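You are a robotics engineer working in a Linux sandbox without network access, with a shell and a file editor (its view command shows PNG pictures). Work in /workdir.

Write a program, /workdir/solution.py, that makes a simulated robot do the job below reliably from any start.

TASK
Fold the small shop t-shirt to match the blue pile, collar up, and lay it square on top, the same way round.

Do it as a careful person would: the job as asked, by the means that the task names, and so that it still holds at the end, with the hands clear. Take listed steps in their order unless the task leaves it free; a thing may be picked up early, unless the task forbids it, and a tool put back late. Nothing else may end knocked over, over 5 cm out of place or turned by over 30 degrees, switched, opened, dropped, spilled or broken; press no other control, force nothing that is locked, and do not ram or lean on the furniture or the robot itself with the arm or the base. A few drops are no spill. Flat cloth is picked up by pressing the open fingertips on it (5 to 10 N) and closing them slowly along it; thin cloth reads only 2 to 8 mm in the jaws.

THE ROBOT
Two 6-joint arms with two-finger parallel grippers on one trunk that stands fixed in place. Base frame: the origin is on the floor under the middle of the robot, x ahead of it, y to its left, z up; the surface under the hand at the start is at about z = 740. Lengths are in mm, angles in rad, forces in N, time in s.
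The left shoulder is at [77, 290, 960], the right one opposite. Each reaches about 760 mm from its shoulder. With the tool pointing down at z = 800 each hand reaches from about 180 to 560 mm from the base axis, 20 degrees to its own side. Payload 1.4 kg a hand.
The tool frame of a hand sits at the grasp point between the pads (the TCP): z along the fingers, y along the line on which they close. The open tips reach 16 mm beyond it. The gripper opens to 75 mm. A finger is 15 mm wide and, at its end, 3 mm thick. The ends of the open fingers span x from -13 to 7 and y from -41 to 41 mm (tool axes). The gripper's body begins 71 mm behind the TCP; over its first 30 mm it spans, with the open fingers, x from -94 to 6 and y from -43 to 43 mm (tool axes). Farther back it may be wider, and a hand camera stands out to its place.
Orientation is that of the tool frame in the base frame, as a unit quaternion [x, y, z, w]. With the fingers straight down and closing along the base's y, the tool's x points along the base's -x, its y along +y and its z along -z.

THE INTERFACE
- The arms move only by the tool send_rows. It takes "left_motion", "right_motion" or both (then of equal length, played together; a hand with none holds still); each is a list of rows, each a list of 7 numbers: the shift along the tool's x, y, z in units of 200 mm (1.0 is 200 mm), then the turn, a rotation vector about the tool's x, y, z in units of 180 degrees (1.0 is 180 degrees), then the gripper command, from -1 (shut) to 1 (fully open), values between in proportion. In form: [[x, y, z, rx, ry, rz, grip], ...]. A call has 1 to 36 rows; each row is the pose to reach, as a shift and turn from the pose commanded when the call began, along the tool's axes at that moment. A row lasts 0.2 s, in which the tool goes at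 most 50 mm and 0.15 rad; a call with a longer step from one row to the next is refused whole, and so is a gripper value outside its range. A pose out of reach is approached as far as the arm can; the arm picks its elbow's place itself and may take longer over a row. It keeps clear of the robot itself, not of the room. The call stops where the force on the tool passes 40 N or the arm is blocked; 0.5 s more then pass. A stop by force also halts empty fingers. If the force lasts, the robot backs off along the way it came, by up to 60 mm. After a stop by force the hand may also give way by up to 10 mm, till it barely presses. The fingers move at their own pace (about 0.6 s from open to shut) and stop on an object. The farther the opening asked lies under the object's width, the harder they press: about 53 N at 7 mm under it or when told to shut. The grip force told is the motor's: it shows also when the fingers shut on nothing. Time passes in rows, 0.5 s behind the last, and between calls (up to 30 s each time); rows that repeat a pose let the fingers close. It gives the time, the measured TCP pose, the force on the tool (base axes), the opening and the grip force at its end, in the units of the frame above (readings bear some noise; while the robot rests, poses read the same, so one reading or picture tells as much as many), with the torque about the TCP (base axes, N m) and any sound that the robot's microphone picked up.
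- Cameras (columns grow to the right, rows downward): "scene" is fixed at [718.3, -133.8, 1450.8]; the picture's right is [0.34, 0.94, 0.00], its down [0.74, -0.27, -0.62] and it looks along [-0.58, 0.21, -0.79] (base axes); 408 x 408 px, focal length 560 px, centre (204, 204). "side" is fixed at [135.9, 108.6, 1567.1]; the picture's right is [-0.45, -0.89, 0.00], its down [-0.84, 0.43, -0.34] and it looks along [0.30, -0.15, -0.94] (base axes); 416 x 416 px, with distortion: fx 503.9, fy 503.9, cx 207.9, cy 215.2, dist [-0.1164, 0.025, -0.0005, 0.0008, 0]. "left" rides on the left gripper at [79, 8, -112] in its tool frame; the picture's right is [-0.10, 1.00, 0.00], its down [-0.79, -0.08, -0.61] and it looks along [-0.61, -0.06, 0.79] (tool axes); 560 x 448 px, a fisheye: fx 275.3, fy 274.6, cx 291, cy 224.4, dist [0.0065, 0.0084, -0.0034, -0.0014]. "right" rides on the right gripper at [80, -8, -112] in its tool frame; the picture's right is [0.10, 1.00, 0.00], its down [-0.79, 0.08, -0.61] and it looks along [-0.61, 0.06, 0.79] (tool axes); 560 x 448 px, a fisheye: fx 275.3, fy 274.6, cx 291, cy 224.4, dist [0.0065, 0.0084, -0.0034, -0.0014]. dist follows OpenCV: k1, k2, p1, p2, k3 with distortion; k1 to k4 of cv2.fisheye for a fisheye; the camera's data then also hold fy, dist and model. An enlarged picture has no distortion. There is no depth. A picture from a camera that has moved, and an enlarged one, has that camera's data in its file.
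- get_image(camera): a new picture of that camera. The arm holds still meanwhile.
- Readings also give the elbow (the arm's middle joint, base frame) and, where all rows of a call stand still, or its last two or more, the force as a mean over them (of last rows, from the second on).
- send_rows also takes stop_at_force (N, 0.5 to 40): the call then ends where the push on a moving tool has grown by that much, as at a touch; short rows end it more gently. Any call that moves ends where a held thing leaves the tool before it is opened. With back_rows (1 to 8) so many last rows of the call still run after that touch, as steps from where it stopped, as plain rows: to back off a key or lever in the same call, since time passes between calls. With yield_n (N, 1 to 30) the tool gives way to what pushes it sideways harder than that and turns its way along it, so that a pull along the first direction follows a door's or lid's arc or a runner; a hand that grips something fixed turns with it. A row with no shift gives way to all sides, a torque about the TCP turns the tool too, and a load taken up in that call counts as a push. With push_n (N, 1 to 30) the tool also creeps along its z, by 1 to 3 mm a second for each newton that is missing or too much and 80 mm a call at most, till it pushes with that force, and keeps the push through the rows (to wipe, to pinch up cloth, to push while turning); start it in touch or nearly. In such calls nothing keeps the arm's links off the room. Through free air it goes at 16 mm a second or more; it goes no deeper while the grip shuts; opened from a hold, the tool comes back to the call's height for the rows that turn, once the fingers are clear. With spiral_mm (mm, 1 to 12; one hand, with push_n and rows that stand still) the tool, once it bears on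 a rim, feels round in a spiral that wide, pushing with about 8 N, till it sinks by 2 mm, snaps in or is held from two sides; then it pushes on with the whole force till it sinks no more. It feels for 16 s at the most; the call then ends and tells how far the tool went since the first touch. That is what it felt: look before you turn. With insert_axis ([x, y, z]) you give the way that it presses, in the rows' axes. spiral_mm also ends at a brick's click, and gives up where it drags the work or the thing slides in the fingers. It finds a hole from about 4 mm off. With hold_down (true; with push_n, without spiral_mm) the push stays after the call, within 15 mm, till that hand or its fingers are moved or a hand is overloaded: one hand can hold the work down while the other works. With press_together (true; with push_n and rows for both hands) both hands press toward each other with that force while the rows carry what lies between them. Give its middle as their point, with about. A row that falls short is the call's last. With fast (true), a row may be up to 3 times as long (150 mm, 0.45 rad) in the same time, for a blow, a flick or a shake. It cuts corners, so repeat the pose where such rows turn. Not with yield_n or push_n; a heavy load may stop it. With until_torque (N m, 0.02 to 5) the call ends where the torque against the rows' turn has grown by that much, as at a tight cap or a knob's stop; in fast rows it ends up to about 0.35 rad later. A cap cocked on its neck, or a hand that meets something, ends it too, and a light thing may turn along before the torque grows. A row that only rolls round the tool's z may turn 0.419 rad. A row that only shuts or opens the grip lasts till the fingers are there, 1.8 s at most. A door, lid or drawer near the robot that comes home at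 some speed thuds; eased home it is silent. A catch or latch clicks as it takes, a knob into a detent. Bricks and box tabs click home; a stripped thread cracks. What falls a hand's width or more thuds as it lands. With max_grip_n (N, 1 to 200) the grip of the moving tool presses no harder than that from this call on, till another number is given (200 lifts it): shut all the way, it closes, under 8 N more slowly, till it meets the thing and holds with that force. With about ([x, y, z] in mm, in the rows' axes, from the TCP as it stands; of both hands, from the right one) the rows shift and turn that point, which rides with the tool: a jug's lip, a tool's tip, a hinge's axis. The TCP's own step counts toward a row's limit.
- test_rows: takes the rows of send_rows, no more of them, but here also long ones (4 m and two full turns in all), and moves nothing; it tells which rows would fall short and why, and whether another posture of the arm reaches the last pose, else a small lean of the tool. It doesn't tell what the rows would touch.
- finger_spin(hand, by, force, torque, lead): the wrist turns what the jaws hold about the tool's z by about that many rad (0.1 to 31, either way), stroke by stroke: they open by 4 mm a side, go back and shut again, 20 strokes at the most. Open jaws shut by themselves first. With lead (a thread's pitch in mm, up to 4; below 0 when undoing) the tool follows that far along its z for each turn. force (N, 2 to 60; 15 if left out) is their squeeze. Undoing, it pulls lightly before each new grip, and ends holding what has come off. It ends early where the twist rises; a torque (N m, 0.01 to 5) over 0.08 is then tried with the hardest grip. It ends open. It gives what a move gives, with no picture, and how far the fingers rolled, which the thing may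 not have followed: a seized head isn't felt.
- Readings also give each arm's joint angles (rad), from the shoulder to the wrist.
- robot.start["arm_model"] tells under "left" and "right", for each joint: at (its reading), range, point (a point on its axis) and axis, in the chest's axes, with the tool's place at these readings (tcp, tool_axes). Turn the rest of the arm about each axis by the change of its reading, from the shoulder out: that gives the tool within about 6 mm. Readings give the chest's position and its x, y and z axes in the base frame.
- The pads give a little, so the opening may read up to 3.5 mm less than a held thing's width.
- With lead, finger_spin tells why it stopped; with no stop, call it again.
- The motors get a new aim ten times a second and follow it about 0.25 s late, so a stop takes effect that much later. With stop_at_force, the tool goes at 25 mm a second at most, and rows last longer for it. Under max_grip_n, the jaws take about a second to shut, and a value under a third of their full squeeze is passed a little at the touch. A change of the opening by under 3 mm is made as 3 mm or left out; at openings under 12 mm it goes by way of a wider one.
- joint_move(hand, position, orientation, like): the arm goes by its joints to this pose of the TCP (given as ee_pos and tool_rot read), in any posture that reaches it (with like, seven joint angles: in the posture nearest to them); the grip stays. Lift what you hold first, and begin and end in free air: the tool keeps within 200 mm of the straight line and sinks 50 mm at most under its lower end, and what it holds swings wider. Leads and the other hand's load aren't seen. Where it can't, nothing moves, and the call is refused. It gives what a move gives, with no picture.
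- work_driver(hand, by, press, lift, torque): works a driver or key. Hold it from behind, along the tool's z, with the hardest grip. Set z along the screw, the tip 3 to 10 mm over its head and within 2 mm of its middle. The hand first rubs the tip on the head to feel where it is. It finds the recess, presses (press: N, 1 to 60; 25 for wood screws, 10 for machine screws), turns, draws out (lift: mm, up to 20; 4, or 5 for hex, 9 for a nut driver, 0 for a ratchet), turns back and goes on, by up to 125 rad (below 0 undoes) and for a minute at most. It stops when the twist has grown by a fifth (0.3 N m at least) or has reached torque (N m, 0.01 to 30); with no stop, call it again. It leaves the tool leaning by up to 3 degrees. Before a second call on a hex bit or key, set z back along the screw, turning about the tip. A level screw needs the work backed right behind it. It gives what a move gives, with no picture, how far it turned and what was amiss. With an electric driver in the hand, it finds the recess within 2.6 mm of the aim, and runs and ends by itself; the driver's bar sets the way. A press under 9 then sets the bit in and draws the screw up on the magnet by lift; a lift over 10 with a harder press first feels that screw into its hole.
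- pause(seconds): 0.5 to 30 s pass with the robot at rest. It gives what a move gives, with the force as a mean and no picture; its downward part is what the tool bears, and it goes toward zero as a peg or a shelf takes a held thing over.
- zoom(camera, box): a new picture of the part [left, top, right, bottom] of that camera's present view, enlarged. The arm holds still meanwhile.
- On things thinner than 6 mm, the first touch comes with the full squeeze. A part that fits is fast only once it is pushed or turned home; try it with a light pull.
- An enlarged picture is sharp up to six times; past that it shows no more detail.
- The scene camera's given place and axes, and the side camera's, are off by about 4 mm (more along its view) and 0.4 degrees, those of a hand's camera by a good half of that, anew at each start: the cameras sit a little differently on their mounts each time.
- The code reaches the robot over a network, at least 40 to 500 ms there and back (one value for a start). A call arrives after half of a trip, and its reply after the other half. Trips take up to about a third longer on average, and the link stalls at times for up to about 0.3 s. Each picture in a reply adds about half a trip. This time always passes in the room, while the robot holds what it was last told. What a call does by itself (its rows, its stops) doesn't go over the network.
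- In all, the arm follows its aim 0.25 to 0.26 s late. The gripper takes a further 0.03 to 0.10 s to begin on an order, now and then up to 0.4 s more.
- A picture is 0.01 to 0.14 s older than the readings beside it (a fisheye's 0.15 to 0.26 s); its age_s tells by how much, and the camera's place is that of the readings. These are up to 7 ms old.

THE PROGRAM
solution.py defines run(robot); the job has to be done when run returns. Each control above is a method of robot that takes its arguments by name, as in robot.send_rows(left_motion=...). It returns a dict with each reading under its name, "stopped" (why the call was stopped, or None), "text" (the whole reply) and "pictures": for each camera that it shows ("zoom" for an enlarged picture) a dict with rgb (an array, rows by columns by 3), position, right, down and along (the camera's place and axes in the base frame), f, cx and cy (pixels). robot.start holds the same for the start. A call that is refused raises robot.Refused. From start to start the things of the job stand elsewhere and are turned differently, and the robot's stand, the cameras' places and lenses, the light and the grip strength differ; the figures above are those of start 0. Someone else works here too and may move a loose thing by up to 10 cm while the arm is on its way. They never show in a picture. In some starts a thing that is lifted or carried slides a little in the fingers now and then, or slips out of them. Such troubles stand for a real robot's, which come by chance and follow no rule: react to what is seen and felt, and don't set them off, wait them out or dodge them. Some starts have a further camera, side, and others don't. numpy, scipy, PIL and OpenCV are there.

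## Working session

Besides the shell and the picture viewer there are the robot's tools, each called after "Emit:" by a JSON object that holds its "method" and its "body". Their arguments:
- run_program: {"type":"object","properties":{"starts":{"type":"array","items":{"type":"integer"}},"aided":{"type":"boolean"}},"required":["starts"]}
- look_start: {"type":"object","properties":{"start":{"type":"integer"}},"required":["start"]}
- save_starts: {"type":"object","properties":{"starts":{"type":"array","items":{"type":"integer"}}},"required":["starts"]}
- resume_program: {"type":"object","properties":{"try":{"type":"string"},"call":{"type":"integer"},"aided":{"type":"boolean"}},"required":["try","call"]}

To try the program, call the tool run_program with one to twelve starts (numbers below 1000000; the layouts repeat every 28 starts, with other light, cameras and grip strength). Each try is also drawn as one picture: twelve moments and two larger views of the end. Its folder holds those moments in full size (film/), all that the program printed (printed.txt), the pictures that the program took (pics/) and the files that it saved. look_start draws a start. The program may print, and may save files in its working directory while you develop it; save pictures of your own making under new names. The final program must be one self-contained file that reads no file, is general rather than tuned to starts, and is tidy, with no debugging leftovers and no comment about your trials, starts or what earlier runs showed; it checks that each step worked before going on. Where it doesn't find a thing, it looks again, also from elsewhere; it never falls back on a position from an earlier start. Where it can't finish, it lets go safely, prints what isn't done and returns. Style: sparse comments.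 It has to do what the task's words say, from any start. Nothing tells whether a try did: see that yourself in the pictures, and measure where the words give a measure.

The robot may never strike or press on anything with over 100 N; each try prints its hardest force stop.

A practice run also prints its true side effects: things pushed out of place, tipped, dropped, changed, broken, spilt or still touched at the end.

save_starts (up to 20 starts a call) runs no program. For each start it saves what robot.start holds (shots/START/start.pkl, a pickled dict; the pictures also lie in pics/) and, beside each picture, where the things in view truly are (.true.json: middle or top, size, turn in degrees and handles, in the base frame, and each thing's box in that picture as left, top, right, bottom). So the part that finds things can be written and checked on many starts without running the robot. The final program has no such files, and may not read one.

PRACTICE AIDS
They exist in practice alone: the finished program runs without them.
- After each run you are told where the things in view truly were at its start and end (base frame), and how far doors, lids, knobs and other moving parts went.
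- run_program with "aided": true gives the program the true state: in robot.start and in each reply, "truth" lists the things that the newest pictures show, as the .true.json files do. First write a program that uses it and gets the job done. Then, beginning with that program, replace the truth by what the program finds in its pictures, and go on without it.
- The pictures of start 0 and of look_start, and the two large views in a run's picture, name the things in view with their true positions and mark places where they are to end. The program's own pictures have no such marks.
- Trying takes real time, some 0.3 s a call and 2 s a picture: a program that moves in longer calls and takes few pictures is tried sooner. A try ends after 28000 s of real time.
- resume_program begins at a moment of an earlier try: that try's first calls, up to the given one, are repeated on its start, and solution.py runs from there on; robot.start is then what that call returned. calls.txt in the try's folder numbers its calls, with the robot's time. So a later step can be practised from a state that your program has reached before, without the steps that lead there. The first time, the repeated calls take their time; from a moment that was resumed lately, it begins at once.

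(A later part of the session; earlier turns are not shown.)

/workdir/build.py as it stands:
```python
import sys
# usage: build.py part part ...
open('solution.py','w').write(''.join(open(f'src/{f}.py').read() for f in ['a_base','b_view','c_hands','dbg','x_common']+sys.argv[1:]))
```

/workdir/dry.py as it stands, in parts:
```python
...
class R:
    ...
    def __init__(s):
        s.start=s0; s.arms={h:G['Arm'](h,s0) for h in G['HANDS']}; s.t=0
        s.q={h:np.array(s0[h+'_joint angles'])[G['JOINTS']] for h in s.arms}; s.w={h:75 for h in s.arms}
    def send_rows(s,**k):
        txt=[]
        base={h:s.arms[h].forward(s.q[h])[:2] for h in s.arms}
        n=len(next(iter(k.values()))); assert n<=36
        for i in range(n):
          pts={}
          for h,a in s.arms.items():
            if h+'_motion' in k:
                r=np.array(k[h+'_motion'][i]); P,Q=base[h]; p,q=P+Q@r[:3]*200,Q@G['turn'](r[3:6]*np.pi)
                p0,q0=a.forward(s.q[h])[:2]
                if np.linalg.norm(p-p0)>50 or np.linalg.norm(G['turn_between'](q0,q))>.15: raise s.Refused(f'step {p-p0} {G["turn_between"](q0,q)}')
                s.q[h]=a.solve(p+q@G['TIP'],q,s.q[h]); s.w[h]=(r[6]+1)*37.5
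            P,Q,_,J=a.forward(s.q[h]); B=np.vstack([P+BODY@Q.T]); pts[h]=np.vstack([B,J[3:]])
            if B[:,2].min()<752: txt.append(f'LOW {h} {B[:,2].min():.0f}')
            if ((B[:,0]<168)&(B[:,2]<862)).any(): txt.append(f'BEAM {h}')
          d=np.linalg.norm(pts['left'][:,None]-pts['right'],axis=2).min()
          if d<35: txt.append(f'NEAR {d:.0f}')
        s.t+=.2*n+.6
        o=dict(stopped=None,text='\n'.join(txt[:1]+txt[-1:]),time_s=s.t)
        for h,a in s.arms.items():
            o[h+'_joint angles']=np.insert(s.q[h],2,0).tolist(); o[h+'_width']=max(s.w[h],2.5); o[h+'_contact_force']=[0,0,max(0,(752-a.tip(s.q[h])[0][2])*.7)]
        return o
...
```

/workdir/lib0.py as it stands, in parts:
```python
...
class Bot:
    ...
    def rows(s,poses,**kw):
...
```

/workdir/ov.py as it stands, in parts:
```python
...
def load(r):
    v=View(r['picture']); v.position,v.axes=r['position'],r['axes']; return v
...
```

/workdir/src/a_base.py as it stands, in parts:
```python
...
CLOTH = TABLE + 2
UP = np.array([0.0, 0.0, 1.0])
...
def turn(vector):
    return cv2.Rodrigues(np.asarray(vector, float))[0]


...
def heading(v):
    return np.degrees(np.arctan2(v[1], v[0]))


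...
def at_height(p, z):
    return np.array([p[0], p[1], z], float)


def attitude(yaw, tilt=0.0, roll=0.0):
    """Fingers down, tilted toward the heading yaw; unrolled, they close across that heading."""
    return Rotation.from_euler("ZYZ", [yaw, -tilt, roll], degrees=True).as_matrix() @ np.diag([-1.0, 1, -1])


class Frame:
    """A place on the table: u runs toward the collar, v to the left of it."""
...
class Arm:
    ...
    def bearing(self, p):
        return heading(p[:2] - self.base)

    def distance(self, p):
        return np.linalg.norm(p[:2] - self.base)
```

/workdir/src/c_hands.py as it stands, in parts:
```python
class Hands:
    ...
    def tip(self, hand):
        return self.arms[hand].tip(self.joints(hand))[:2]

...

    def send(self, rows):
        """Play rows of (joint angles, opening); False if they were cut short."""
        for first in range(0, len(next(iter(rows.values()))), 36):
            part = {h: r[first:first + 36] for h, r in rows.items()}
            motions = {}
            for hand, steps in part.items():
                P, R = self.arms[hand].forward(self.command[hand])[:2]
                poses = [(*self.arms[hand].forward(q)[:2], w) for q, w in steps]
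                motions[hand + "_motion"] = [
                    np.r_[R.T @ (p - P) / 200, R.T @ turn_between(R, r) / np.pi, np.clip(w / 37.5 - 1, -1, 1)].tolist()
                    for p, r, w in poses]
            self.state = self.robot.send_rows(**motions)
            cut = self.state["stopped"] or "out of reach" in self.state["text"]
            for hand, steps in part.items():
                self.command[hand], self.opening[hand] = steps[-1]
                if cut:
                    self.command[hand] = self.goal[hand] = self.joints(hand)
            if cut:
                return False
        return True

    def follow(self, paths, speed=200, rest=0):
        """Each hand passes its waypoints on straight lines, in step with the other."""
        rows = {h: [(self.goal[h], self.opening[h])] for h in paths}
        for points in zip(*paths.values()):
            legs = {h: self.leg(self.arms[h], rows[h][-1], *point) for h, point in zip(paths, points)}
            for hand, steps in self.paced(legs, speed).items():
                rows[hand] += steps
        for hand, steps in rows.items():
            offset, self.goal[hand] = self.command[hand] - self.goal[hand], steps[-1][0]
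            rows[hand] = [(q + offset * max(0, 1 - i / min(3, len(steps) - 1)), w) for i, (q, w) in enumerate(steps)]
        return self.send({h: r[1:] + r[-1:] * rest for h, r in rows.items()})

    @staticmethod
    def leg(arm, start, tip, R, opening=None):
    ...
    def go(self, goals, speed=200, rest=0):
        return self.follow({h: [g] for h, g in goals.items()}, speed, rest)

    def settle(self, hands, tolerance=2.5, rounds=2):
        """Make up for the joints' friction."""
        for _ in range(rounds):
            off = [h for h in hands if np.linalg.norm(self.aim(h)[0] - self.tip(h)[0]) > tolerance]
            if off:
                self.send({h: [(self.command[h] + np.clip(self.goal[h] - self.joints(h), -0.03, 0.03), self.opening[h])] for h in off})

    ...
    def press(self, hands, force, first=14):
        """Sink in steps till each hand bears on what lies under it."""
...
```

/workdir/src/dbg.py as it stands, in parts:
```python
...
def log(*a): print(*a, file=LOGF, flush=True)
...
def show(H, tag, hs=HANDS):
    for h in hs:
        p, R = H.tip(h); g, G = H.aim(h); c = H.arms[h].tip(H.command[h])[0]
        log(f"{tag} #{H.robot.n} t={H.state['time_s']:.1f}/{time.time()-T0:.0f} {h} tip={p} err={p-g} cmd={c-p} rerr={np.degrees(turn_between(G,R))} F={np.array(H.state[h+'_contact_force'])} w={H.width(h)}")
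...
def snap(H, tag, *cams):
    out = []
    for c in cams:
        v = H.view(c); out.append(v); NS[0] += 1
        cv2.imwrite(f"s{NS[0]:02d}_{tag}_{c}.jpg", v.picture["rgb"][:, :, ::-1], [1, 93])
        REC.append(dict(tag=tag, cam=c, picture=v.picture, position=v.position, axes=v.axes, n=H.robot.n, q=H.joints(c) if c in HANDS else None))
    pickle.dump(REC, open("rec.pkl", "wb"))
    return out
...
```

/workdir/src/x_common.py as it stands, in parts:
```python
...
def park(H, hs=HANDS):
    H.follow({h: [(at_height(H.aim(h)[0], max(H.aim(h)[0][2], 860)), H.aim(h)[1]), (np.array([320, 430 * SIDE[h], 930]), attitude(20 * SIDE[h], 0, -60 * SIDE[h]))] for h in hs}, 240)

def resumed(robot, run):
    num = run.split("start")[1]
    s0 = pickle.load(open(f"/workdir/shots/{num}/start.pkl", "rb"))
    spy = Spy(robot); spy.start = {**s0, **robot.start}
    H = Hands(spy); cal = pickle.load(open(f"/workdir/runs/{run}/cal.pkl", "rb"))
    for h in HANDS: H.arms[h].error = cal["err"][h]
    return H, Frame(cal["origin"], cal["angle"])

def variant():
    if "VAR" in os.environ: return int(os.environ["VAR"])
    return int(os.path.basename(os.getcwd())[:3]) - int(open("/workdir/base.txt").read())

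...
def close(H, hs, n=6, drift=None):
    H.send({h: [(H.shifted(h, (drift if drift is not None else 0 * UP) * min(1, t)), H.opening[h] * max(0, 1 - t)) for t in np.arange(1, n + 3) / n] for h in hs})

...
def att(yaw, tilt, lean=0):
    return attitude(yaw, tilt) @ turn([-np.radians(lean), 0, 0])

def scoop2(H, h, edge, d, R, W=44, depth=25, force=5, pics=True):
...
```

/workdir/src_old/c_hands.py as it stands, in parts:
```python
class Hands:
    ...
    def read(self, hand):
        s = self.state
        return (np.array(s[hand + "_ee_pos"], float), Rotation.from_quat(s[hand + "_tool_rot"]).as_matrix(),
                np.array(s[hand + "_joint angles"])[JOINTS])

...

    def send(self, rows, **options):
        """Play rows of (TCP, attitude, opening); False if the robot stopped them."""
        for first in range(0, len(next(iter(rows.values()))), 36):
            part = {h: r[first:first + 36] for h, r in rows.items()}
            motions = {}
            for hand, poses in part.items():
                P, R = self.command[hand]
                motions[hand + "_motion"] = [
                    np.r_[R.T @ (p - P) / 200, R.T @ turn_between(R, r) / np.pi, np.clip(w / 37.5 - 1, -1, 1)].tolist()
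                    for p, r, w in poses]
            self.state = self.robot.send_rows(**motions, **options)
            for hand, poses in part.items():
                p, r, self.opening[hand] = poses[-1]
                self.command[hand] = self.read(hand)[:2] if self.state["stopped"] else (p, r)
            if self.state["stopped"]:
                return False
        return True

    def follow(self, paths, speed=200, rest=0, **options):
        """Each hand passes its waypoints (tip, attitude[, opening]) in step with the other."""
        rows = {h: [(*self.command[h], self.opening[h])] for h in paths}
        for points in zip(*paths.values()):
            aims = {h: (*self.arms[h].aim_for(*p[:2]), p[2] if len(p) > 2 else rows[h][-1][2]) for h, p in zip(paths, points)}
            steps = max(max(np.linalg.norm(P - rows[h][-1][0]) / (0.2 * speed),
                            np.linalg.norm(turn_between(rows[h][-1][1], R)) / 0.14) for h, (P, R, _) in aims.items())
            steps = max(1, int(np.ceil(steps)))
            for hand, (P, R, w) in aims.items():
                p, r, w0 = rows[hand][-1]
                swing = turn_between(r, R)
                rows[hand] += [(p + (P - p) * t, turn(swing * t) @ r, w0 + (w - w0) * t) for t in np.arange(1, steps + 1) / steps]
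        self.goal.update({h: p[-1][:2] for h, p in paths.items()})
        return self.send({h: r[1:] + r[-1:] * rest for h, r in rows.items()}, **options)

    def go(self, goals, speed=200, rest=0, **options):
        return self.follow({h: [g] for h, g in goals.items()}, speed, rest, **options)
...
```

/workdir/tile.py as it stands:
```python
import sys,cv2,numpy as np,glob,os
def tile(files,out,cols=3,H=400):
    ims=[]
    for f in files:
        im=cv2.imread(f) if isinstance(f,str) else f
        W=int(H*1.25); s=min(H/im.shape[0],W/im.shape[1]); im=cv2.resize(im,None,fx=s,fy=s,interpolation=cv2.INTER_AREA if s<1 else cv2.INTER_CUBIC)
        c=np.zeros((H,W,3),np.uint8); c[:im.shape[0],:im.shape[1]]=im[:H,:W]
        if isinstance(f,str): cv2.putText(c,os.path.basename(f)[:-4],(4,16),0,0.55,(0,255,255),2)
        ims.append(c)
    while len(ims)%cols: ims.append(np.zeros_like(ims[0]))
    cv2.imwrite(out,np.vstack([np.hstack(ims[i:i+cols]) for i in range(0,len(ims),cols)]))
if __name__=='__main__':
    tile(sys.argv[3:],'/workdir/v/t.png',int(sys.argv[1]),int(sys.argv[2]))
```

View /workdir/v/a.png

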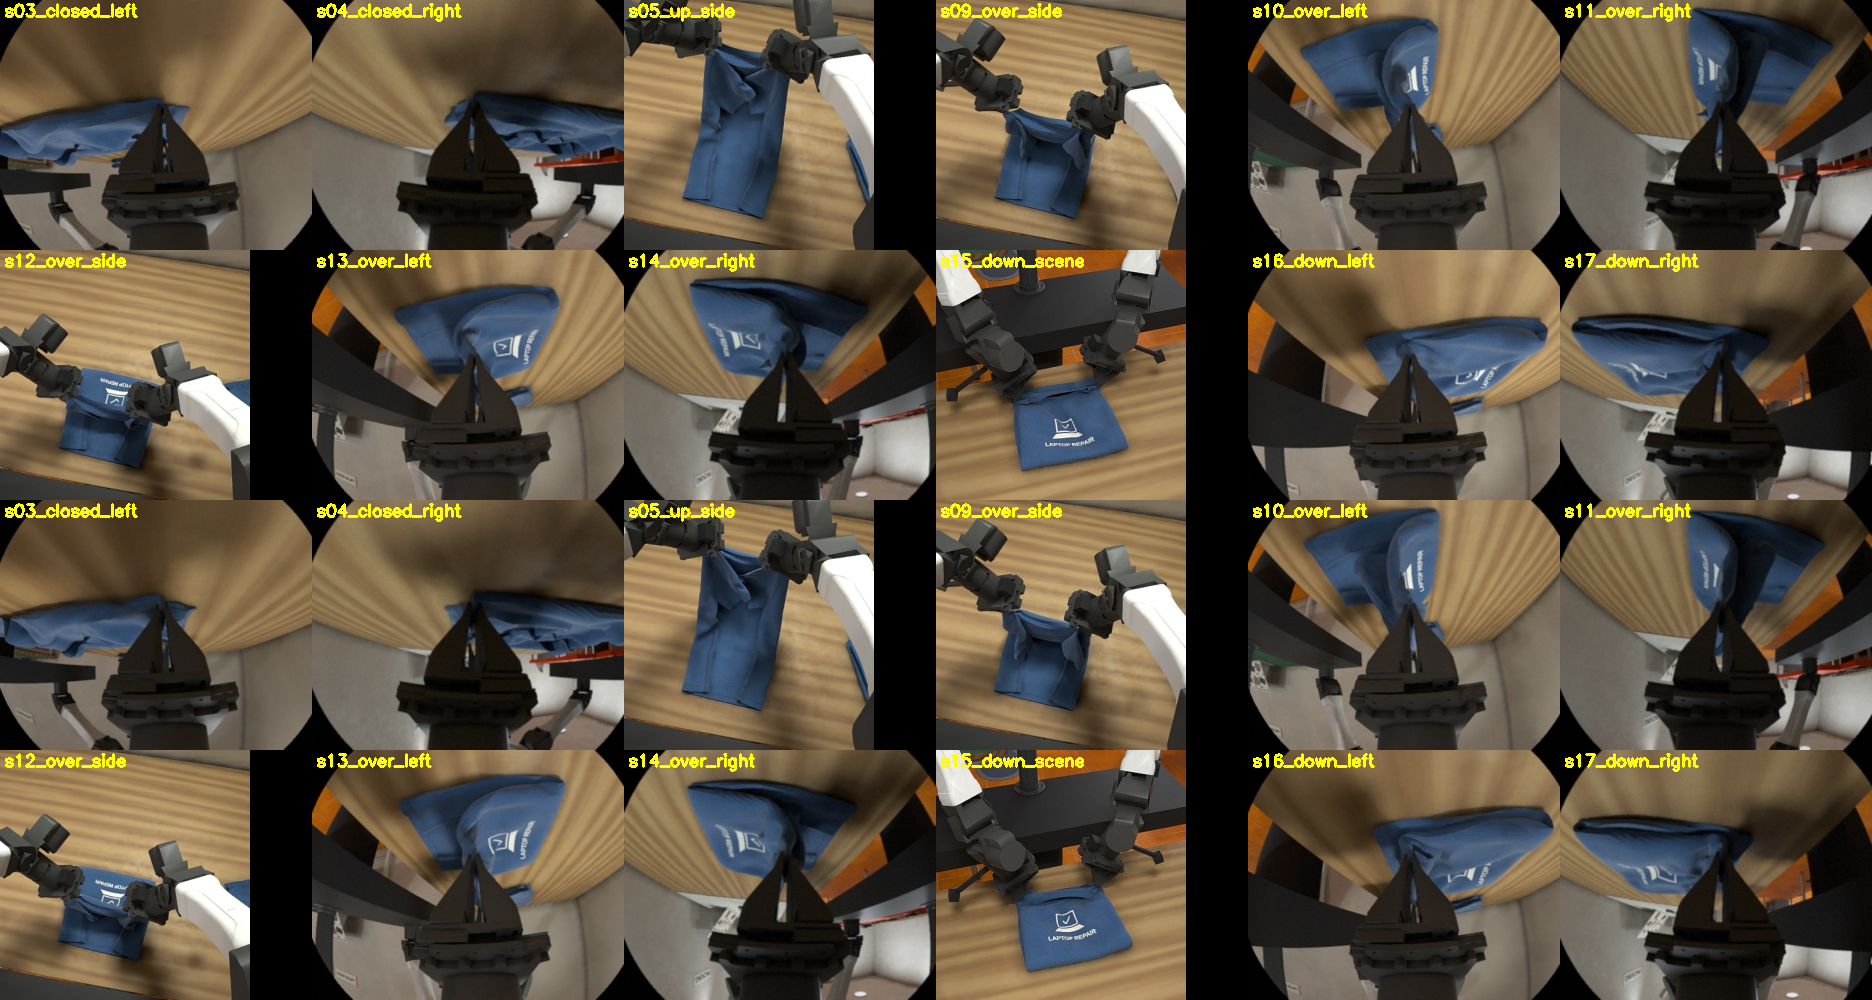

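View /workdir/v/t.png

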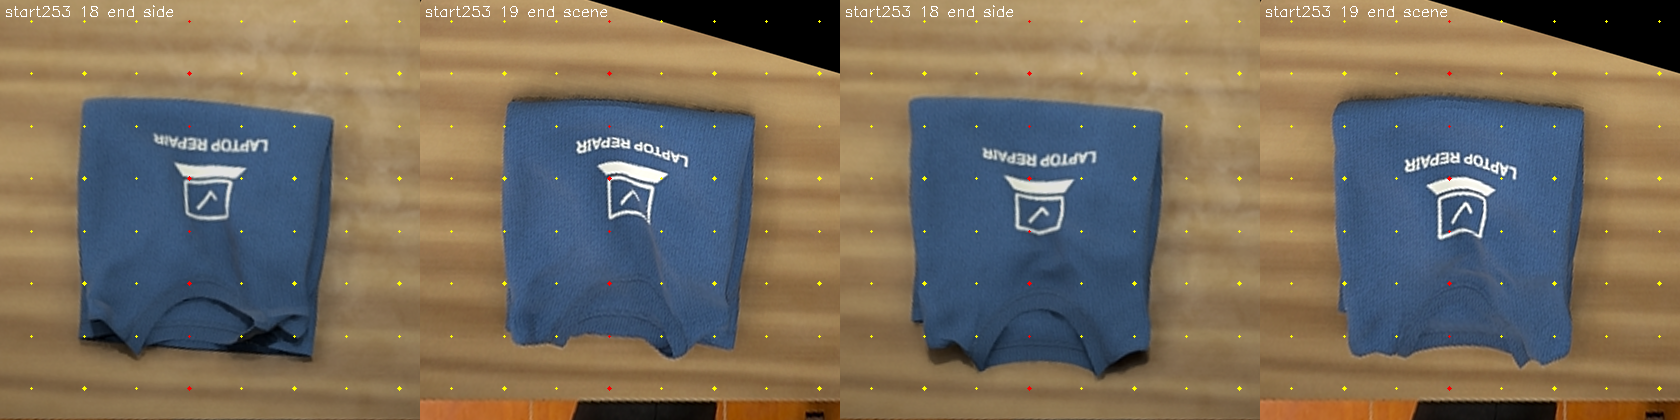

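```bash
cd /workdir; tail -6 runs/024_start253/calls.txt; python3 - <<'E'
import json,glob
seen={}
for s in range(28):
    for f in glob.glob(f'shots/{s}/pics/*.true.json'):
        d=json.load(open(f))
        items=d if isinstance(d,list) else d.get('things',d)
        for t in items:
            if 't-shirt' not in t['name']: seen[(s,t['name'])]=t.get('centre') or t.get('middle') or t
for k,v in seen.items(): print(k,v)
E
```

```text
108 145.2 s get_image
109 145.3 s get_image
110 147.7 s send_rows
111 150.8 s send_rows
112 150.8 s get_image
113 150.9 s get_image
```

```bash
cd /workdir; cat > src/e14.py <<'E'

def e(a): return Frame((0, 0), a)(1, 0, 0)
def run(robot):
    H, S = resumed(robot, "009_start253"); var = variant(); log("variant", var)
    h = "left"
    lift, L, rho, phi, s0 = [(60, 110, 90, 45, 170), (130, 95, 55, 45, 110)][var]
    c = np.array([355, -8, CLOTH]); th = 90
    p, R = scoop2(H, h, np.array([355, 112, CLOTH]), -e(th), att(0, 0, -30), depth=12, force=4)
    def mv(pts, speed=120):
        H.follow({h: pts}, speed, rest=1); show(H, "moved", [h])
    c = c + s0 * e(th)
    mv([(p + 30 * UP, R), (c + L * e(th) + lift * UP, att(0, 0, -20))])
    snap(H, "left", "side", "scene")
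    icr = c + rho * e(th - phi - 90)
    for k in range(4):
        pts = []
        for a in np.arange(1, 4) * 15 + 45 * k:
            c = icr + rho * e(th - a - phi + 90)
            pts.append((c + L * e(th - a) + lift * UP, att(-a * 150 / 180, 0, -20 * np.cos(np.radians(a)) ** 2)))
        mv(pts); snap(H, f"turn{a}", "side", "scene")
    p, R = pts[-1]
    d = e(-100)
    mv([(p + 30 * d, R), (at_height(p + (35 + lift * 0.25) * d, 765), R)])
    p = at_height(p + (35 + lift * 0.25) * d, 765)
    mv([(p, R, 30), (p + 35 * d, R, 30), (p + 40 * d + 100 * UP, R, 30)])
    park(H, [h]); snap(H, "end", "side", "scene")
E
echo 25 > base.txt; python3 build.py e14; python3 dry.py 253 0 | cut -c1-150;  python3 dry.py 253 1 | grep -v "^moved\|^hover"
```

```text
variant 0
hover #1 t=2.6/0 left tip=[355.  106.6 763.8] err=[-0.  0. -0.] cmd=[ 0. -0.  0.] rerr=[ 0.  0. -0.] F=[0 0 0] w=44.0
pressed #4 t=5.6/0 left tip=[355.  106.6 747.5] err=[  0.   -0.  -16.2] cmd=[ 0. -0. -0.] rerr=[ 0.  0. -0.] F=[0.  0.  4.1] w=44.0
under #5 t=7.4/0 left tip=[355.   79.6 747.5] err=[-0.  -0.  -4.2] cmd=[ 0. -0.  0.] rerr=[ 0.  0. -0.] F=[0.  0.  4.2] w=44.0
closed #7 t=9.6/0 left tip=[355.   79.6 739.3] err=[ -0.   -0.  -12.4] cmd=[ 0. -0.  0.] rerr=[ 0.  0. -0.] F=[0.  0.  9.9] w=2.5
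moved #9 t=12.6/0 left tip=[355.1 272.  802. ] err=[ 0.1 -0.   0. ] cmd=[-0.1  0.  -0. ] rerr=[ 0.  0. -0.] F=[0 0 0] w=2.5
moved #12 t=15.2/0 left tip=[496.5 266.1 802. ] err=[ 0.1 -0.  -0. ] cmd=[-0.1  0.   0. ] rerr=[ 0.  0. -0.] F=[0 0 0] w=2.5
  strain 5.0 [537.2 240.3 802. ] q [  8.5  66.1  40.1  73.4  84.9 -43.3]
  strain 10.1 [569.9 204.8 802. ] q [ 13.4  66.2  40.1  66.1  88.  -51.7]
  strain 14.6 [592.3 162.  802. ] q [ 17.8  66.6  40.1  60.2  89.  -60.5]
moved #15 t=17.8/0 left tip=[592.1 162.  801.9] err=[ 0.  -0.1 -0. ] cmd=[-0.   0.1  0. ] rerr=[ 0. -0. -0.] F=[0 0 0] w=2.5
  strain 19.7 [602.8 114.9 802. ] q [ 22.1  67.2  40.1  55.9  88.5 -69.5]
  strain 25.4 [600.8  66.7 802. ] q [ 26.5  67.6  40.1  53.5  87.8 -78.2]
  strain 30.6 [586.4  20.6 802. ] q [ 31.2  67.9  40.1  53.3  88.  -86.9]
moved #18 t=20.4/0 left tip=[586.   20.8 801.9] err=[-0.  -0.1 -0. ] cmd=[0.  0.1 0. ] rerr=[-0. -0. -0.] F=[0 0 0] w=2.5
  strain 33.8 [560.6 -20.2 802. ] q [ 36.3  67.9  40.1  55.2  89.6 -95.4]
  strain 33.3 [525.1 -52.9 802. ] q [  41.7   67.8   40.1   59.2   92.3 -103.4]
  strain 28.4 [482.3 -75.3 802. ] q [  47.    67.6   40.1   65.    95.2 -110.3]
moved #21 t=23.0/0 left tip=[482.  -75.  801.9] err=[-0.  -0.  -0.1] cmd=[0.  0.  0.1] rerr=[-0. -0. -0.] F=[0 0 0] w=2.5
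  strain 32.6 [ 477.1 -104.8  802. ] q [  49.1   67.9   40.1   60.8   94.4 -108.9]
  strain 34.4 [ 473.6 -124.5  765. ] q [  50.4   72.3   40.1   54.8   93.5 -107.8]
moved #24 t=24.6/1 left tip=[ 473.2 -124.2  764.9] err=[-0.  -0.  -0.1] cmd=[0.  0.  0.1] rerr=[-0. -0. -0.] F=[0 0 0] w=2.5
  strain 34.4 [ 473.6 -124.5  765. ] q [  50.4   72.3   40.1   54.8   93.5 -107.8]
  strain 39.8 [ 467.5 -159.   765. ] q [  52.6   73.    40.1   49.    92.4 -106.5]
  strain 44.5 [ 466.7 -163.9  865. ] q [  53.3   62.5   40.1   54.9   93.6 -107.1]
  >> 25 ['NEAR 33', 'NEAR 19']
moved #25 t=27.0/1 left tip=[ 466.2 -163.4  864.8] err=[-0.1 -0.  -0. ] cmd=[0.1 0.  0. ] rerr=[-0. -0. -0.] F=[0 0 0] w=30.0
  >> 26 ['NEAR 19', 'NEAR 27']

variant 1
pressed #4 t=5.6/0 left tip=[355.  106.6 747.5] err=[  0.   -0.  -16.2] cmd=[ 0. -0. -0.] rerr=[ 0.  0. -0.] F=[0.  0.  4.1] w=44.0
under #5 t=7.4/0 left tip=[355.   79.6 747.5] err=[-0.  -0.  -4.2] cmd=[ 0. -0.  0.] rerr=[ 0.  0. -0.] F=[0.  0.  4.2] w=44.0
closed #7 t=9.6/0 left tip=[355.   79.6 739.3] err=[ -0.   -0.  -12.4] cmd=[ 0. -0.  0.] rerr=[ 0.  0. -0.] F=[0.  0.  9.9] w=2.5
  strain 13.7 [490.4 163.7 872. ] q [ 17.   57.9  40.1  84.6  79.7 -45.7]
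  strain 7.1 [513.2 135.3 872. ] q [ 22.3  57.8  40.1  77.3  87.7 -42.3]
  strain 10.7 [527.8 102.  872. ] q [ 26.1  58.   40.1  72.7  89.  -51.7]
  strain 14.8 [533.3  66.  872. ] q [ 29.6  58.3  40.1  69.5  88.5 -61.2]
  strain 19.8 [529.3  29.8 872. ] q [ 33.1  58.5  40.1  67.9  87.6 -70.7]
  strain 24.8 [516.1  -4.1 872. ] q [ 36.9  58.7  40.1  68.   87.5 -80.1]
  strain 28.2 [494.5 -33.4 872. ] q [ 41.3  58.8  40.1  69.7  88.9 -89.2]
  strain 28.6 [466.1 -56.2 872. ] q [ 45.9  58.9  40.1  73.   91.7 -98. ]
  strain 24.6 [432.8 -70.8 872. ] q [  50.6   58.9   40.1   77.8   94.6 -105.7]
  >> 21 ['NEAR 35', 'NEAR 35']
  strain 29.0 [ 427.6 -100.3  872. ] q [  52.8   59.2   40.1   73.4   94.  -104.3]
  strain 29.7 [ 421.1 -137.3  765. ] q [  54.9   71.5   40.1   60.5   91.9 -101.8]
  >> 24 ['NEAR 31', 'NEAR 32']
  strain 29.7 [ 421.1 -137.3  765. ] q [  54.9   71.5   40.1   60.5   91.9 -101.8]
  strain 35.4 [ 415.  -171.7  765. ] q [  57.1   72.    40.1   54.5   91.1 -100.4]
  strain 40.5 [ 414.1 -176.6  865. ] q [  57.7   61.3   40.1   60.3   92.1 -101.1]
  >> 25 ['NEAR 34', 'NEAR 16']
  >> 26 ['NEAR 16', 'NEAR 24']
```

```bash
cd /workdir; sed -i 's/(60, 110, 90, 45, 170), (130, 95, 55, 45, 110)/(60, 110, 85, 45, 220), (130, 95, 55, 45, 170)/' src/e14.py; python3 build.py e14; ls shots/3/pics; head -c 900 shots/3/pics/*side.true.json; grep -h '"name"' -o shots/*/pics/*.true.json | wc -l; cat shots/*/pics/*.true.json | grep -o '"name": "[^"]*"' | sort | uniq -c
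```

```text
000_left.json
000_left.png
000_left.true.json
000_right.json
000_right.png
000_right.true.json
000_scene.json
000_scene.png
000_scene.true.json
000_side.json
000_side.png
000_side.true.json
{"time_s": 0.0, "things": [{"name": "small shop t-shirt", "centre": [555.0, 155.0, 742.0], "corners": [[289.0, -19.0, 742.0], [673.0, -124.0, 743.0], [691.0, 425.0, 743.0], [301.0, 346.0, 743.0]], "top_z": 747.0, "own_corners": [[289.0, -19.0, 742.0], [301.0, 346.0, 743.0], [691.0, 425.0, 743.0], [673.0, -124.0, 743.0]], "lies_open": 1.0, "neck": [779.0, 148.0, 742.0], "box": [128, 70, 353, 290]}, {"name": "folded blue t-shirt", "centre": [462.0, -398.0, 771.0], "size": [215.0, 244.0, 21.0], "yaw": -114.0, "tilt": 0, "foot_top_z": [761.0, 781.0], "box": [382, 216, 429, 327]}, {"name": "folded blue t-shirt", "centre": [472.0, -394.0, 750.0], "size": [215.0, 244.0, 21.0], "yaw": -117.0, "tilt": 0, "foot_top_z": [738.0, 762.0], "box": [378, 213, 429, 312]}]}508
    320 "name": "folded blue t-shirt"
    188 "name": "small shop t-shirt"
```

Emit:
{"method": "resume_program", "body": {"try": "024_start253", "call": 111, "aided": true}}

```text
start 253: the program ran to its end; ended at 186 s after 28 calls; force stops 1, the hardest at 40 N; side effects: none; picture: runs/025_start253/film.png
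truly, at the start (base frame, mm): small shop t-shirt middle [505.0, -23.0, 742.0], its own corners (two of the hem, then the upper outer ends) [[236.0, -192.0, 742.0], [255.0, 172.0, 743.0], [646.0, 244.0, 743.0], [617.0, -304.0, 743.0]], the middle of its top edge [729.0, -35.0, 742.0], 100% lying open; folded blue t-shirt middle [424.0, -450.0, 771.0], turned -70.0 degrees; folded blue t-shirt middle [433.0, -438.0, 750.0], turned -73.0 degrees
truly, at the end (base frame, mm): small shop t-shirt middle [481.0, 28.0, 758.0], its own corners (two of the hem, then the upper outer ends) [[562.0, 81.0, 751.0], [549.0, -23.0, 743.0], [495.0, 6.0, 750.0], [502.0, 119.0, 749.0]], the middle of its top edge [590.0, 35.0, 742.0], 26% lying open; folded blue t-shirt middle [424.0, -450.0, 771.0], turned -70.0 degrees; folded blue t-shirt middle [433.0, -438.0, 750.0], turned -73.0 degrees; red pack middle [463.0, 770.0, 751.0], turned 0.0 degrees
```

Emit:
{"method": "resume_program", "body": {"try": "024_start253", "call": 111, "aided": true}}

```text
start 253: the program ran to its end; ended at 190 s after 29 calls; force stops 0; side effects: none; picture: runs/026_start253/film.png
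truly, at the start (base frame, mm): small shop t-shirt middle [505.0, -23.0, 742.0], its own corners (two of the hem, then the upper outer ends) [[236.0, -192.0, 742.0], [255.0, 172.0, 743.0], [646.0, 244.0, 743.0], [617.0, -304.0, 743.0]], the middle of its top edge [729.0, -35.0, 742.0], 100% lying open; folded blue t-shirt middle [424.0, -450.0, 771.0], turned -70.0 degrees; folded blue t-shirt middle [433.0, -438.0, 750.0], turned -73.0 degrees
truly, at the end (base frame, mm): small shop t-shirt middle [429.0, -18.0, 757.0], its own corners (two of the hem, then the upper outer ends) [[519.0, 13.0, 756.0], [479.0, -83.0, 742.0], [460.0, -46.0, 759.0], [469.0, 62.0, 749.0]], the middle of its top edge [528.0, -36.0, 742.0], 26% lying open; folded blue t-shirt middle [424.0, -450.0, 771.0], turned -70.0 degrees; folded blue t-shirt middle [433.0, -438.0, 750.0], turned -73.0 degrees; red pack middle [463.0, 770.0, 751.0], turned 0.0 degrees
```

```bash
cd /workdir; grep -v strain runs/025_start253/log.txt | head -8| cut -c1-170;  grep -v strain runs/026_start253/log.txt | head -6| cut -c1-170; python3 tile.py 6 250 runs/025_start253/s{01,02,03,05,07,09,11,04,06,08,10,12}*.jpg runs/026_start253/s{01,02,03,05,07,09,11,04,06,08,10,12}*.jpg; cp v/t.png v/a.png;  python3 ov.py 4 420 752 250,650,-200,200 025_start253:13,14 026_start253:13,14
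```

```text
variant 0
hover #2 t=155.8/223 left tip=[353.3 107.9 763.9] err=[-1.7  1.2  0.1] cmd=[ 1.3 -9.8 -2.4] rerr=[-0.2  0.3  0.3] F=[0.1 0.9 1.6] w=42.2
pressed #4 t=157.7/232 left tip=[352.1 107.5 754.8] err=[-2.9  0.9 -8.9] cmd=[ 2.5 -9.4 -4.8] rerr=[-0.1  0.7  0.1] F=[0.5 2.1 5.3] w=42.2
under #5 t=159.5/240 left tip=[354.8  94.1 755.3] err=[-0.2 14.5  3.6] cmd=[ -0.2 -23.   -5.3] rerr=[0.8 0.8 1.4] F=[-0.3  9.1 10.7] w=42.5
  !! 7 stopped in row 2 (left hand): the force on the tool passed its limit at 40 N (the readings are from after the stop); the commanded pose is now the measured one
closed #7 t=160.5/245 left tip=[354.7  85.1 754.2] err=[0. 0. 0.] cmd=[0. 0. 0.] rerr=[0. 0. 0.] F=[ 1.9 -0.9  0.3] w=36.3
moved #9 t=163.8/263 left tip=[354.3 319.7 807.3] err=[-0.7 -2.3  5.3] cmd=[ 0.7  2.3 -5.3] rerr=[ 0.4 -0.5  0.6] F=[-4.  -2.1  0.8] w=5.1
moved #12 t=166.2/275 left tip=[489.8 317.  810.4] err=[-3.1  2.4  8.4] cmd=[ 3.1 -2.4 -8.4] rerr=[ 0.  -0.4  1.9] F=[-8.8 -0.2 -0.6] w=4.8
variant 1
hover #3 t=156.4/7 left tip=[355.5 105.6 763.9] err=[ 0.5 -1.1  0.2] cmd=[ 2.4 -9.4 -2.2] rerr=[-0.4 -0.2 -0.1] F=[-0.5  1.   1.4] w=42.2
pressed #5 t=158.4/13 left tip=[357.1 105.  755.3] err=[ 2.1 -1.7 -8.5] cmd=[ 0.8 -8.8 -5.1] rerr=[-0.5 -0.3  0.1] F=[-0.3  1.2  4.7] w=42.2
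under #6 t=160.2/20 left tip=[358.6  91.9 755.3] err=[ 3.6 12.3  3.5] cmd=[ -0.8 -22.7  -5.1] rerr=[0.4 0.  1.5] F=[-1.8  5.3  2.9] w=42.5
closed #8 t=162.5/35 left tip=[354.4  77.  749. ] err=[-0.6 -2.7 -2.8] cmd=[ 3.5 -7.8 -7.1] rerr=[-1.4  0.2  0.2] F=[-3.1  2.3  6. ] w=7.7
moved #10 t=165.6/52 left tip=[346.2 256.6 860.7] err=[ -8.8  -0.4 -11.3] cmd=[ 8.8  0.4 11.3] rerr=[-0.2  3.5  1.1] F=[ 0.3 -0.8 -2.4] w=7.5
```

View /workdir/v/a.png

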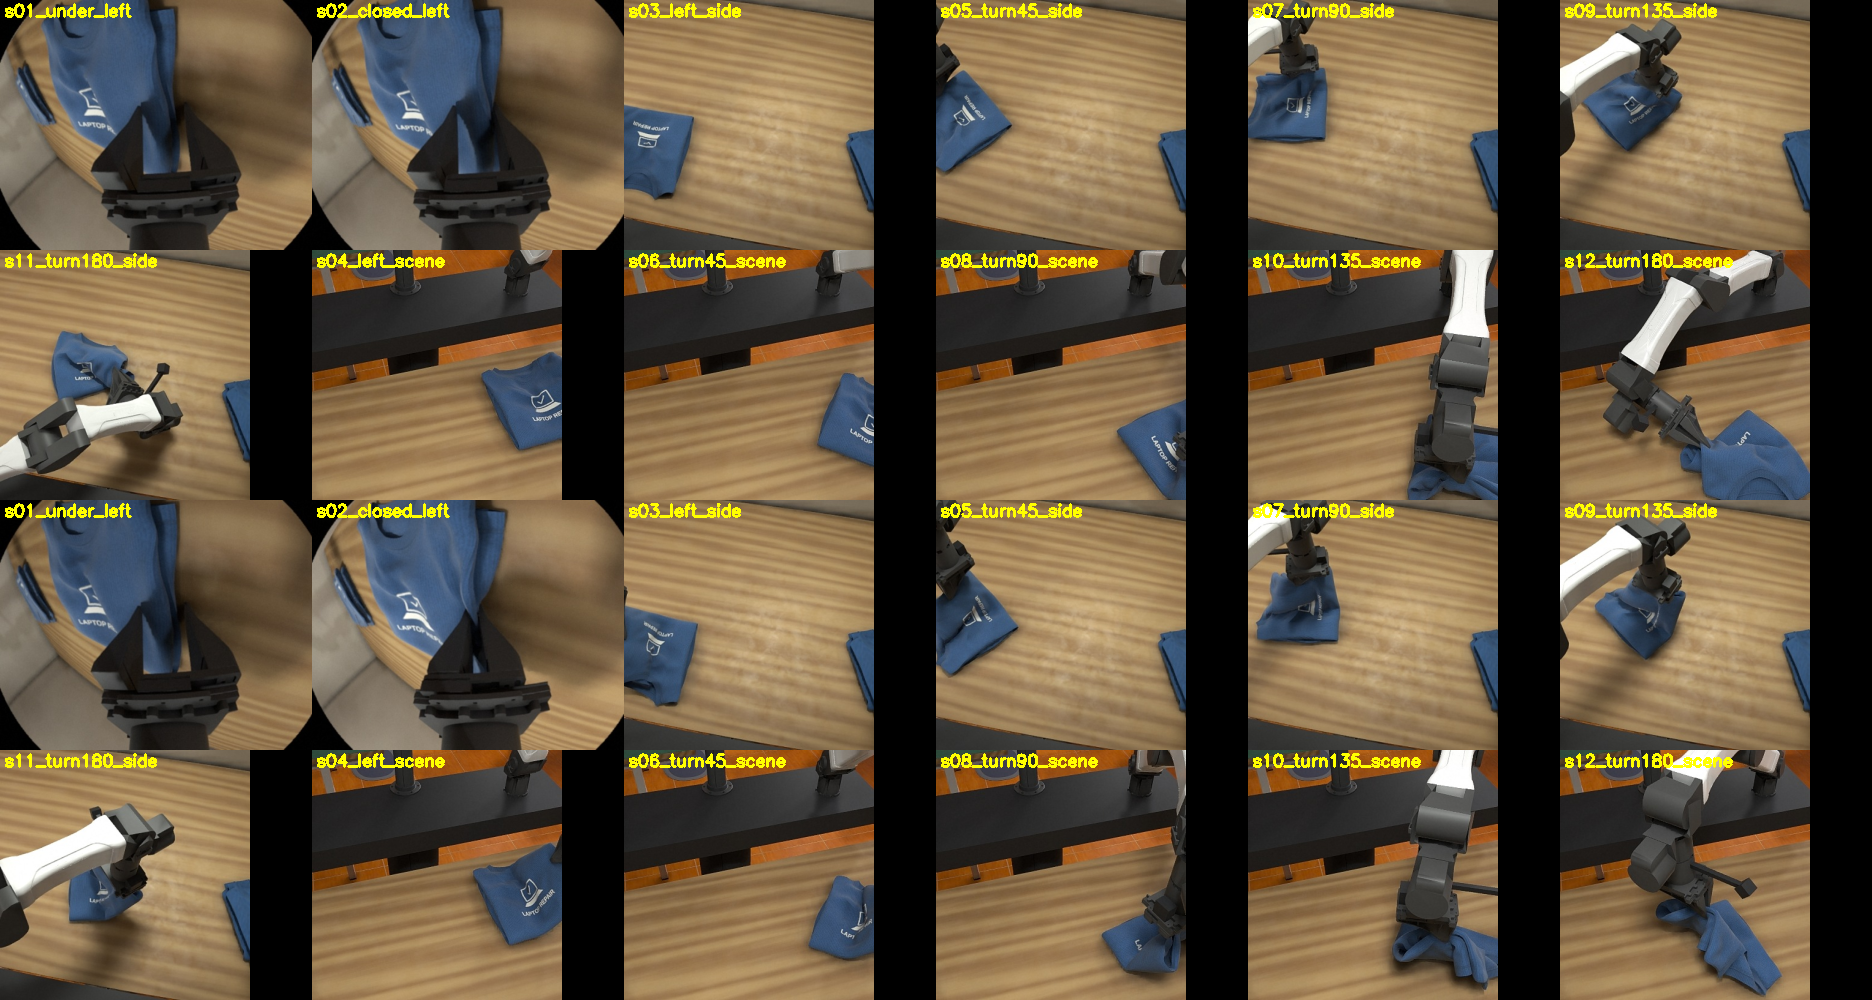

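View /workdir/v/t.png

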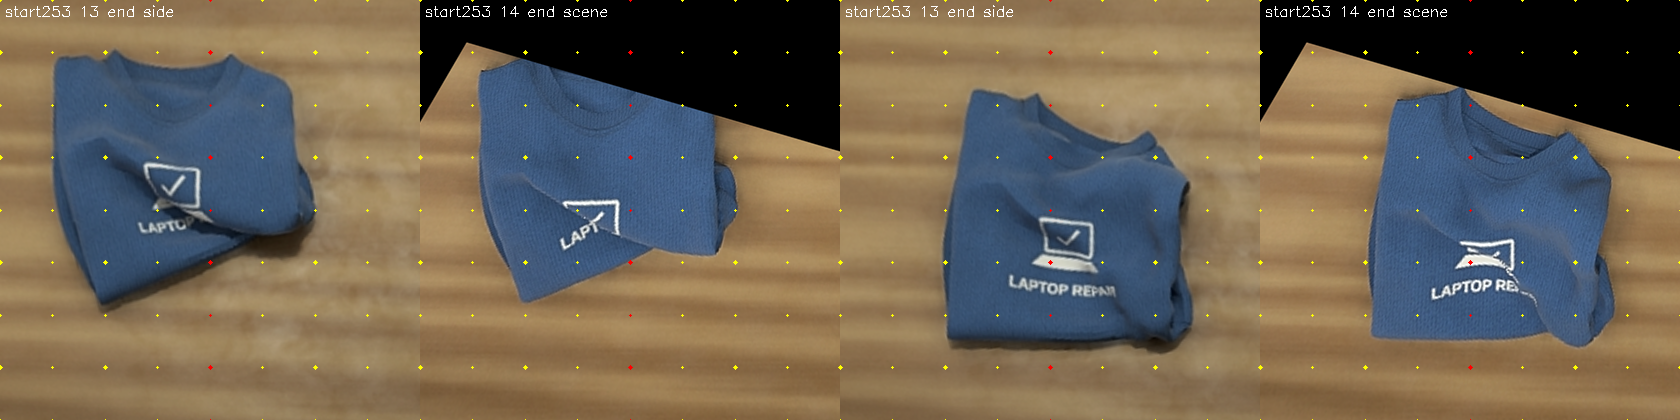

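```bash
cd /workdir; python3 - <<'E'
s=open('src/c_hands.py').read()
s=s.replace("def send(self, rows):","def send(self, rows, **options):").replace("self.robot.send_rows(**motions)","self.robot.send_rows(**motions, **options)")
s=s.replace("def follow(self, paths, speed=200, rest=0):","def follow(self, paths, speed=200, rest=0, **options):").replace("for h, r in rows.items()})\n\n    @static","for h, r in rows.items()}, **options)\n\n    @static")
open('src/c_hands.py','w').write(s)
s=open('dry.py').read()
s=s.replace("n=len(next(iter(k.values())))","n=len(k.get('left_motion') or k.get('right_motion'))")
s=s.replace("s.w={h:75 for h in s.arms}","s.w={h:75 for h in s.arms}")
s=s.replace("if d<35:","if d<35 and len(k)>1 and 'push_n' not in k:")
open('dry.py','w').write(s)
E
cat > src/e15.py <<'E'

def e(a): return Frame((0, 0), a)(1, 0, 0)
def run(robot):
    H, S = resumed(robot, "009_start253"); var = variant(); log("variant", var)
    h = "left"; arm = H.arms[h]
    c = np.array([355, -8, CLOTH]); g = np.array([440, -98, CLOTH]); th = heading(g - c); L = np.linalg.norm(g - c)
    rho, phi = 70, 40
    b = arm.bearing(g)
    def pose(p, a):
        tilt = np.clip((arm.distance(p) - 440) / 5.5, 0, 40); bb = arm.bearing(p)
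        return attitude(bb, tilt, 0) @ turn([0, 0, -np.radians(np.clip(b + a - bb, -110, 110))])
    W = [20, 40][var]
    R = pose(g, 0)
    H.follow({h: [(g + 100 * UP, R, W), (g + 22 * UP, R, W)]}); H.settle([h], rounds=1); show(H, "hover", [h])
    H.press([h], 6, 10); show(H, "pressed", [h]); snap(H, "pressed", h)
    if var == 1: close(H, [h]); show(H, "closed", [h]); snap(H, "closed", h)
    icr = c + rho * e(th + phi + 90)
    dz = H.arms[h].tip(H.command[h])[0][2] - CLOTH
    H.goal[h] = H.command[h]
    for k in range(4):
        pts = []
        for a in np.arange(1, 4) * 15 + 45 * k:
            p = icr + rho * e(th + a + phi - 90) + L * e(th + a)
            pts.append((p + [dz, 22][var] * UP, pose(p, a)))
        H.follow({h: pts}, 100, **[dict(push_n=5), {}][var]); show(H, "moved", [h]); snap(H, f"turn{a}", "side", "scene")
    p, R = pts[-1]
    if var == 1: H.go({h: (p - 12 * UP, R)}); H.go({h: (p - 12 * UP, R, 36)}, rest=2)
    H.go({h: (p + 110 * UP, R)})
    park(H, [h]); snap(H, "end", "side", "scene")
E
echo 27 > base.txt; python3 build.py e15; python3 dry.py 253 0 | cut -c1-150;  python3 dry.py 253 1 | grep -v "^moved\|^hover"
```

```text
variant 0
hover #1 t=2.8/0 left tip=[440. -98. 764.] err=[-0.  0. -0.] cmd=[ 0. -0.  0.] rerr=[ 0.  0. -0.] F=[0 0 0] w=20.0
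pressed #3 t=4.8/0 left tip=[440.  -98.  748.7] err=[ -0.    0.  -15.3] cmd=[ 0. -0. -0.] rerr=[ 0.1  0.1 -0. ] F=[0.  0.  5.6] w=20.0
moved #5 t=7.2/0 left tip=[530.3   3.1 748.7] err=[-0.  0.  0.] cmd=[ 0. -0. -0.] rerr=[ 0.1  0.1 -0. ] F=[0.  0.  5.3] w=20.0
moved #8 t=9.6/0 left tip=[522.6 138.4 748.9] err=[0.  0.  0.2] cmd=[-0.  -0.  -0.2] rerr=[ 0.1  0.1 -0. ] F=[0.  0.  4.6] w=20.0
moved #11 t=12.0/0 left tip=[421.5 228.7 749.1] err=[0.  0.  0.4] cmd=[-0.  -0.  -0.4] rerr=[ 0.1  0.1 -0. ] F=[0.  0.  3.8] w=20.0
moved #14 t=14.4/0 left tip=[286.2 221.1 749.3] err=[0.  0.  0.5] cmd=[-0.  -0.  -0.5] rerr=[ 0.1  0.1 -0. ] F=[0.  0.  3.3] w=20.0

variant 1
pressed #3 t=4.8/0 left tip=[440.  -98.  748.7] err=[ -0.    0.  -15.3] cmd=[ 0. -0. -0.] rerr=[ 0.1  0.1 -0. ] F=[0.  0.  5.6] w=40.0
closed #5 t=7.0/0 left tip=[440.  -98.  748.7] err=[ -0.    0.  -15.3] cmd=[ 0. -0. -0.] rerr=[ 0.1  0.1 -0. ] F=[0.  0.  5.6] w=2.5
```

Emit:
{"method": "resume_program", "body": {"try": "024_start253", "call": 111, "aided": true}}

```text
start 253: the program ran to its end; ended at 179 s after 23 calls; force stops 0; side effects: none; picture: runs/027_start253/film.png
truly, at the start (base frame, mm): small shop t-shirt middle [505.0, -23.0, 742.0], its own corners (two of the hem, then the upper outer ends) [[236.0, -192.0, 742.0], [255.0, 172.0, 743.0], [646.0, 244.0, 743.0], [617.0, -304.0, 743.0]], the middle of its top edge [729.0, -35.0, 742.0], 100% lying open; folded blue t-shirt middle [424.0, -450.0, 771.0], turned -70.0 degrees; folded blue t-shirt middle [433.0, -438.0, 750.0], turned -73.0 degrees
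truly, at the end (base frame, mm): small shop t-shirt middle [376.0, 115.0, 753.0], its own corners (two of the hem, then the upper outer ends) [[475.0, 74.0, 753.0], [408.0, 14.0, 749.0], [383.0, 70.0, 745.0], [457.0, 144.0, 751.0]], the middle of its top edge [475.0, 35.0, 742.0], 28% lying open; folded blue t-shirt middle [424.0, -450.0, 771.0], turned -70.0 degrees; folded blue t-shirt middle [433.0, -438.0, 750.0], turned -73.0 degrees; red pack middle [463.0, 770.0, 751.0], turned 0.0 degrees
```

Emit:
{"method": "resume_program", "body": {"try": "024_start253", "call": 111, "aided": true}}

```text
start 253: the program ran to its end; ended at 184 s after 27 calls; force stops 0; side effects: none; picture: runs/028_start253/film.png
truly, at the start (base frame, mm): small shop t-shirt middle [505.0, -23.0, 742.0], its own corners (two of the hem, then the upper outer ends) [[236.0, -192.0, 742.0], [255.0, 172.0, 743.0], [646.0, 244.0, 743.0], [617.0, -304.0, 743.0]], the middle of its top edge [729.0, -35.0, 742.0], 100% lying open; folded blue t-shirt middle [424.0, -450.0, 771.0], turned -70.0 degrees; folded blue t-shirt middle [433.0, -438.0, 750.0], turned -73.0 degrees
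truly, at the end (base frame, mm): small shop t-shirt middle [351.0, 138.0, 753.0], its own corners (two of the hem, then the upper outer ends) [[455.0, 132.0, 753.0], [411.0, 53.0, 749.0], [371.0, 96.0, 745.0], [414.0, 191.0, 750.0]], the middle of its top edge [469.0, 94.0, 742.0], 28% lying open; folded blue t-shirt middle [424.0, -450.0, 771.0], turned -70.0 degrees; folded blue t-shirt middle [433.0, -438.0, 750.0], turned -73.0 degrees; red pack middle [463.0, 770.0, 751.0], turned 0.0 degrees
```

```bash
cd /workdir; grep -v strain runs/027_start253/log.txt | cut -c1-170;  grep -v strain runs/028_start253/log.txt | cut -c1-170; python3 tile.py 8 190 runs/027_start253/s{02,04,06,08,03,05,07,09}*.jpg runs/028_start253/s{03,05,07,09,04,06,08,10}*.jpg; cp v/t.png v/a.png;  python3 ov.py 4 420 752 170,570,-80,320 027_start253:10,11 028_start253:11,12
```

```text
variant 0
hover #2 t=155.8/8 left tip=[438.1 -92.8 763.5] err=[-1.9  5.2 -0.5] cmd=[  0.6 -11.2  -3.7] rerr=[0.4 1.  0.3] F=[-1.2  2.3  1.1] w=18.3
pressed #6 t=159.7/32 left tip=[439.4 -96.8 756.4] err=[-0.6  1.2 -7.6] cmd=[ -0.7  -7.3 -17.7] rerr=[-0.2  0.2  0.1] F=[0.  1.6 5.8] w=18.3
moved #8 t=162.2/47 left tip=[526.8 -28.6 756.6] err=[ -3.4 -31.7  17.8] cmd=[  3.4  31.7 -17.8] rerr=[-5.2 -0.4 -2.9] F=[ 3.8 -5.9  8.4] w=20.0
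moved #11 t=164.8/63 left tip=[547.  106.6 750. ] err=[ 24.4 -31.8  11.2] cmd=[-24.4  31.8 -11.2] rerr=[-6.4 -4.8 -2.1] F=[ 5.7 -4.9  6.2] w=20.2
moved #14 t=168.0/84 left tip=[457.5 207.4 745.7] err=[ 36.  -21.4   7. ] cmd=[-36.   21.4  -7. ] rerr=[-5.8 -6.2 -0.1] F=[ 4.6 -4.1  8. ] w=20.0
moved #17 t=170.6/99 left tip=[345.1 216.4 744.4] err=[59.  -4.7  5.7] cmd=[-59.    4.7  -5.7] rerr=[-3.  -9.7  4. ] F=[4.6 2.1 8.7] w=19.8
variant 1
hover #2 t=155.6/10 left tip=[439.3 -93.5 762.9] err=[-0.7  4.5 -1.1] cmd=[  1.  -12.3  -4.3] rerr=[0.3 0.8 0.4] F=[-2.9  4.   1.1] w=39.4
pressed #6 t=159.6/30 left tip=[439.9 -97.3 755.4] err=[-0.1  0.7 -8.6] cmd=[  0.3  -8.4 -18. ] rerr=[-0.2  0.3  0.1] F=[ 1.7 -0.2  7.8] w=39.2
closed #8 t=162.9/47 left tip=[443.4 -99.8 755.7] err=[ 3.4 -1.8 -8.3] cmd=[ -3.1  -6.  -18.3] rerr=[-0.7 -0.5  0.2] F=[1.2 0.2 7. ] w=3.3
moved #10 t=165.4/63 left tip=[519.5  -5.2 755.7] err=[-10.8  -8.3  -8.3] cmd=[10.8  8.3  8.3] rerr=[-0.8  1.8 -2.2] F=[ 7.  -5.3  1.2] w=3.3
moved #13 t=168.2/88 left tip=[521.7 132.  755.4] err=[-0.9 -6.4 -8.6] cmd=[0.9 6.4 8.6] rerr=[-1.9  0.6 -1.6] F=[ 6.4 -2.4  0.8] w=3.3
moved #16 t=170.8/110 left tip=[409.4 228.4 756.9] err=[-12.1  -0.3  -7.1] cmd=[12.1  0.3  7.1] rerr=[-0.3  3.  -2.1] F=[ 2.6 -0.8 -0.9] w=3.1
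moved #19 t=173.4/130 left tip=[280.4 226.8 763.4] err=[-5.8  5.8 -0.6] cmd=[ 5.8 -5.8  0.6] rerr=[0.2 2.7 1.5] F=[ 2.5  0.2 -1.1] w=3.1
```

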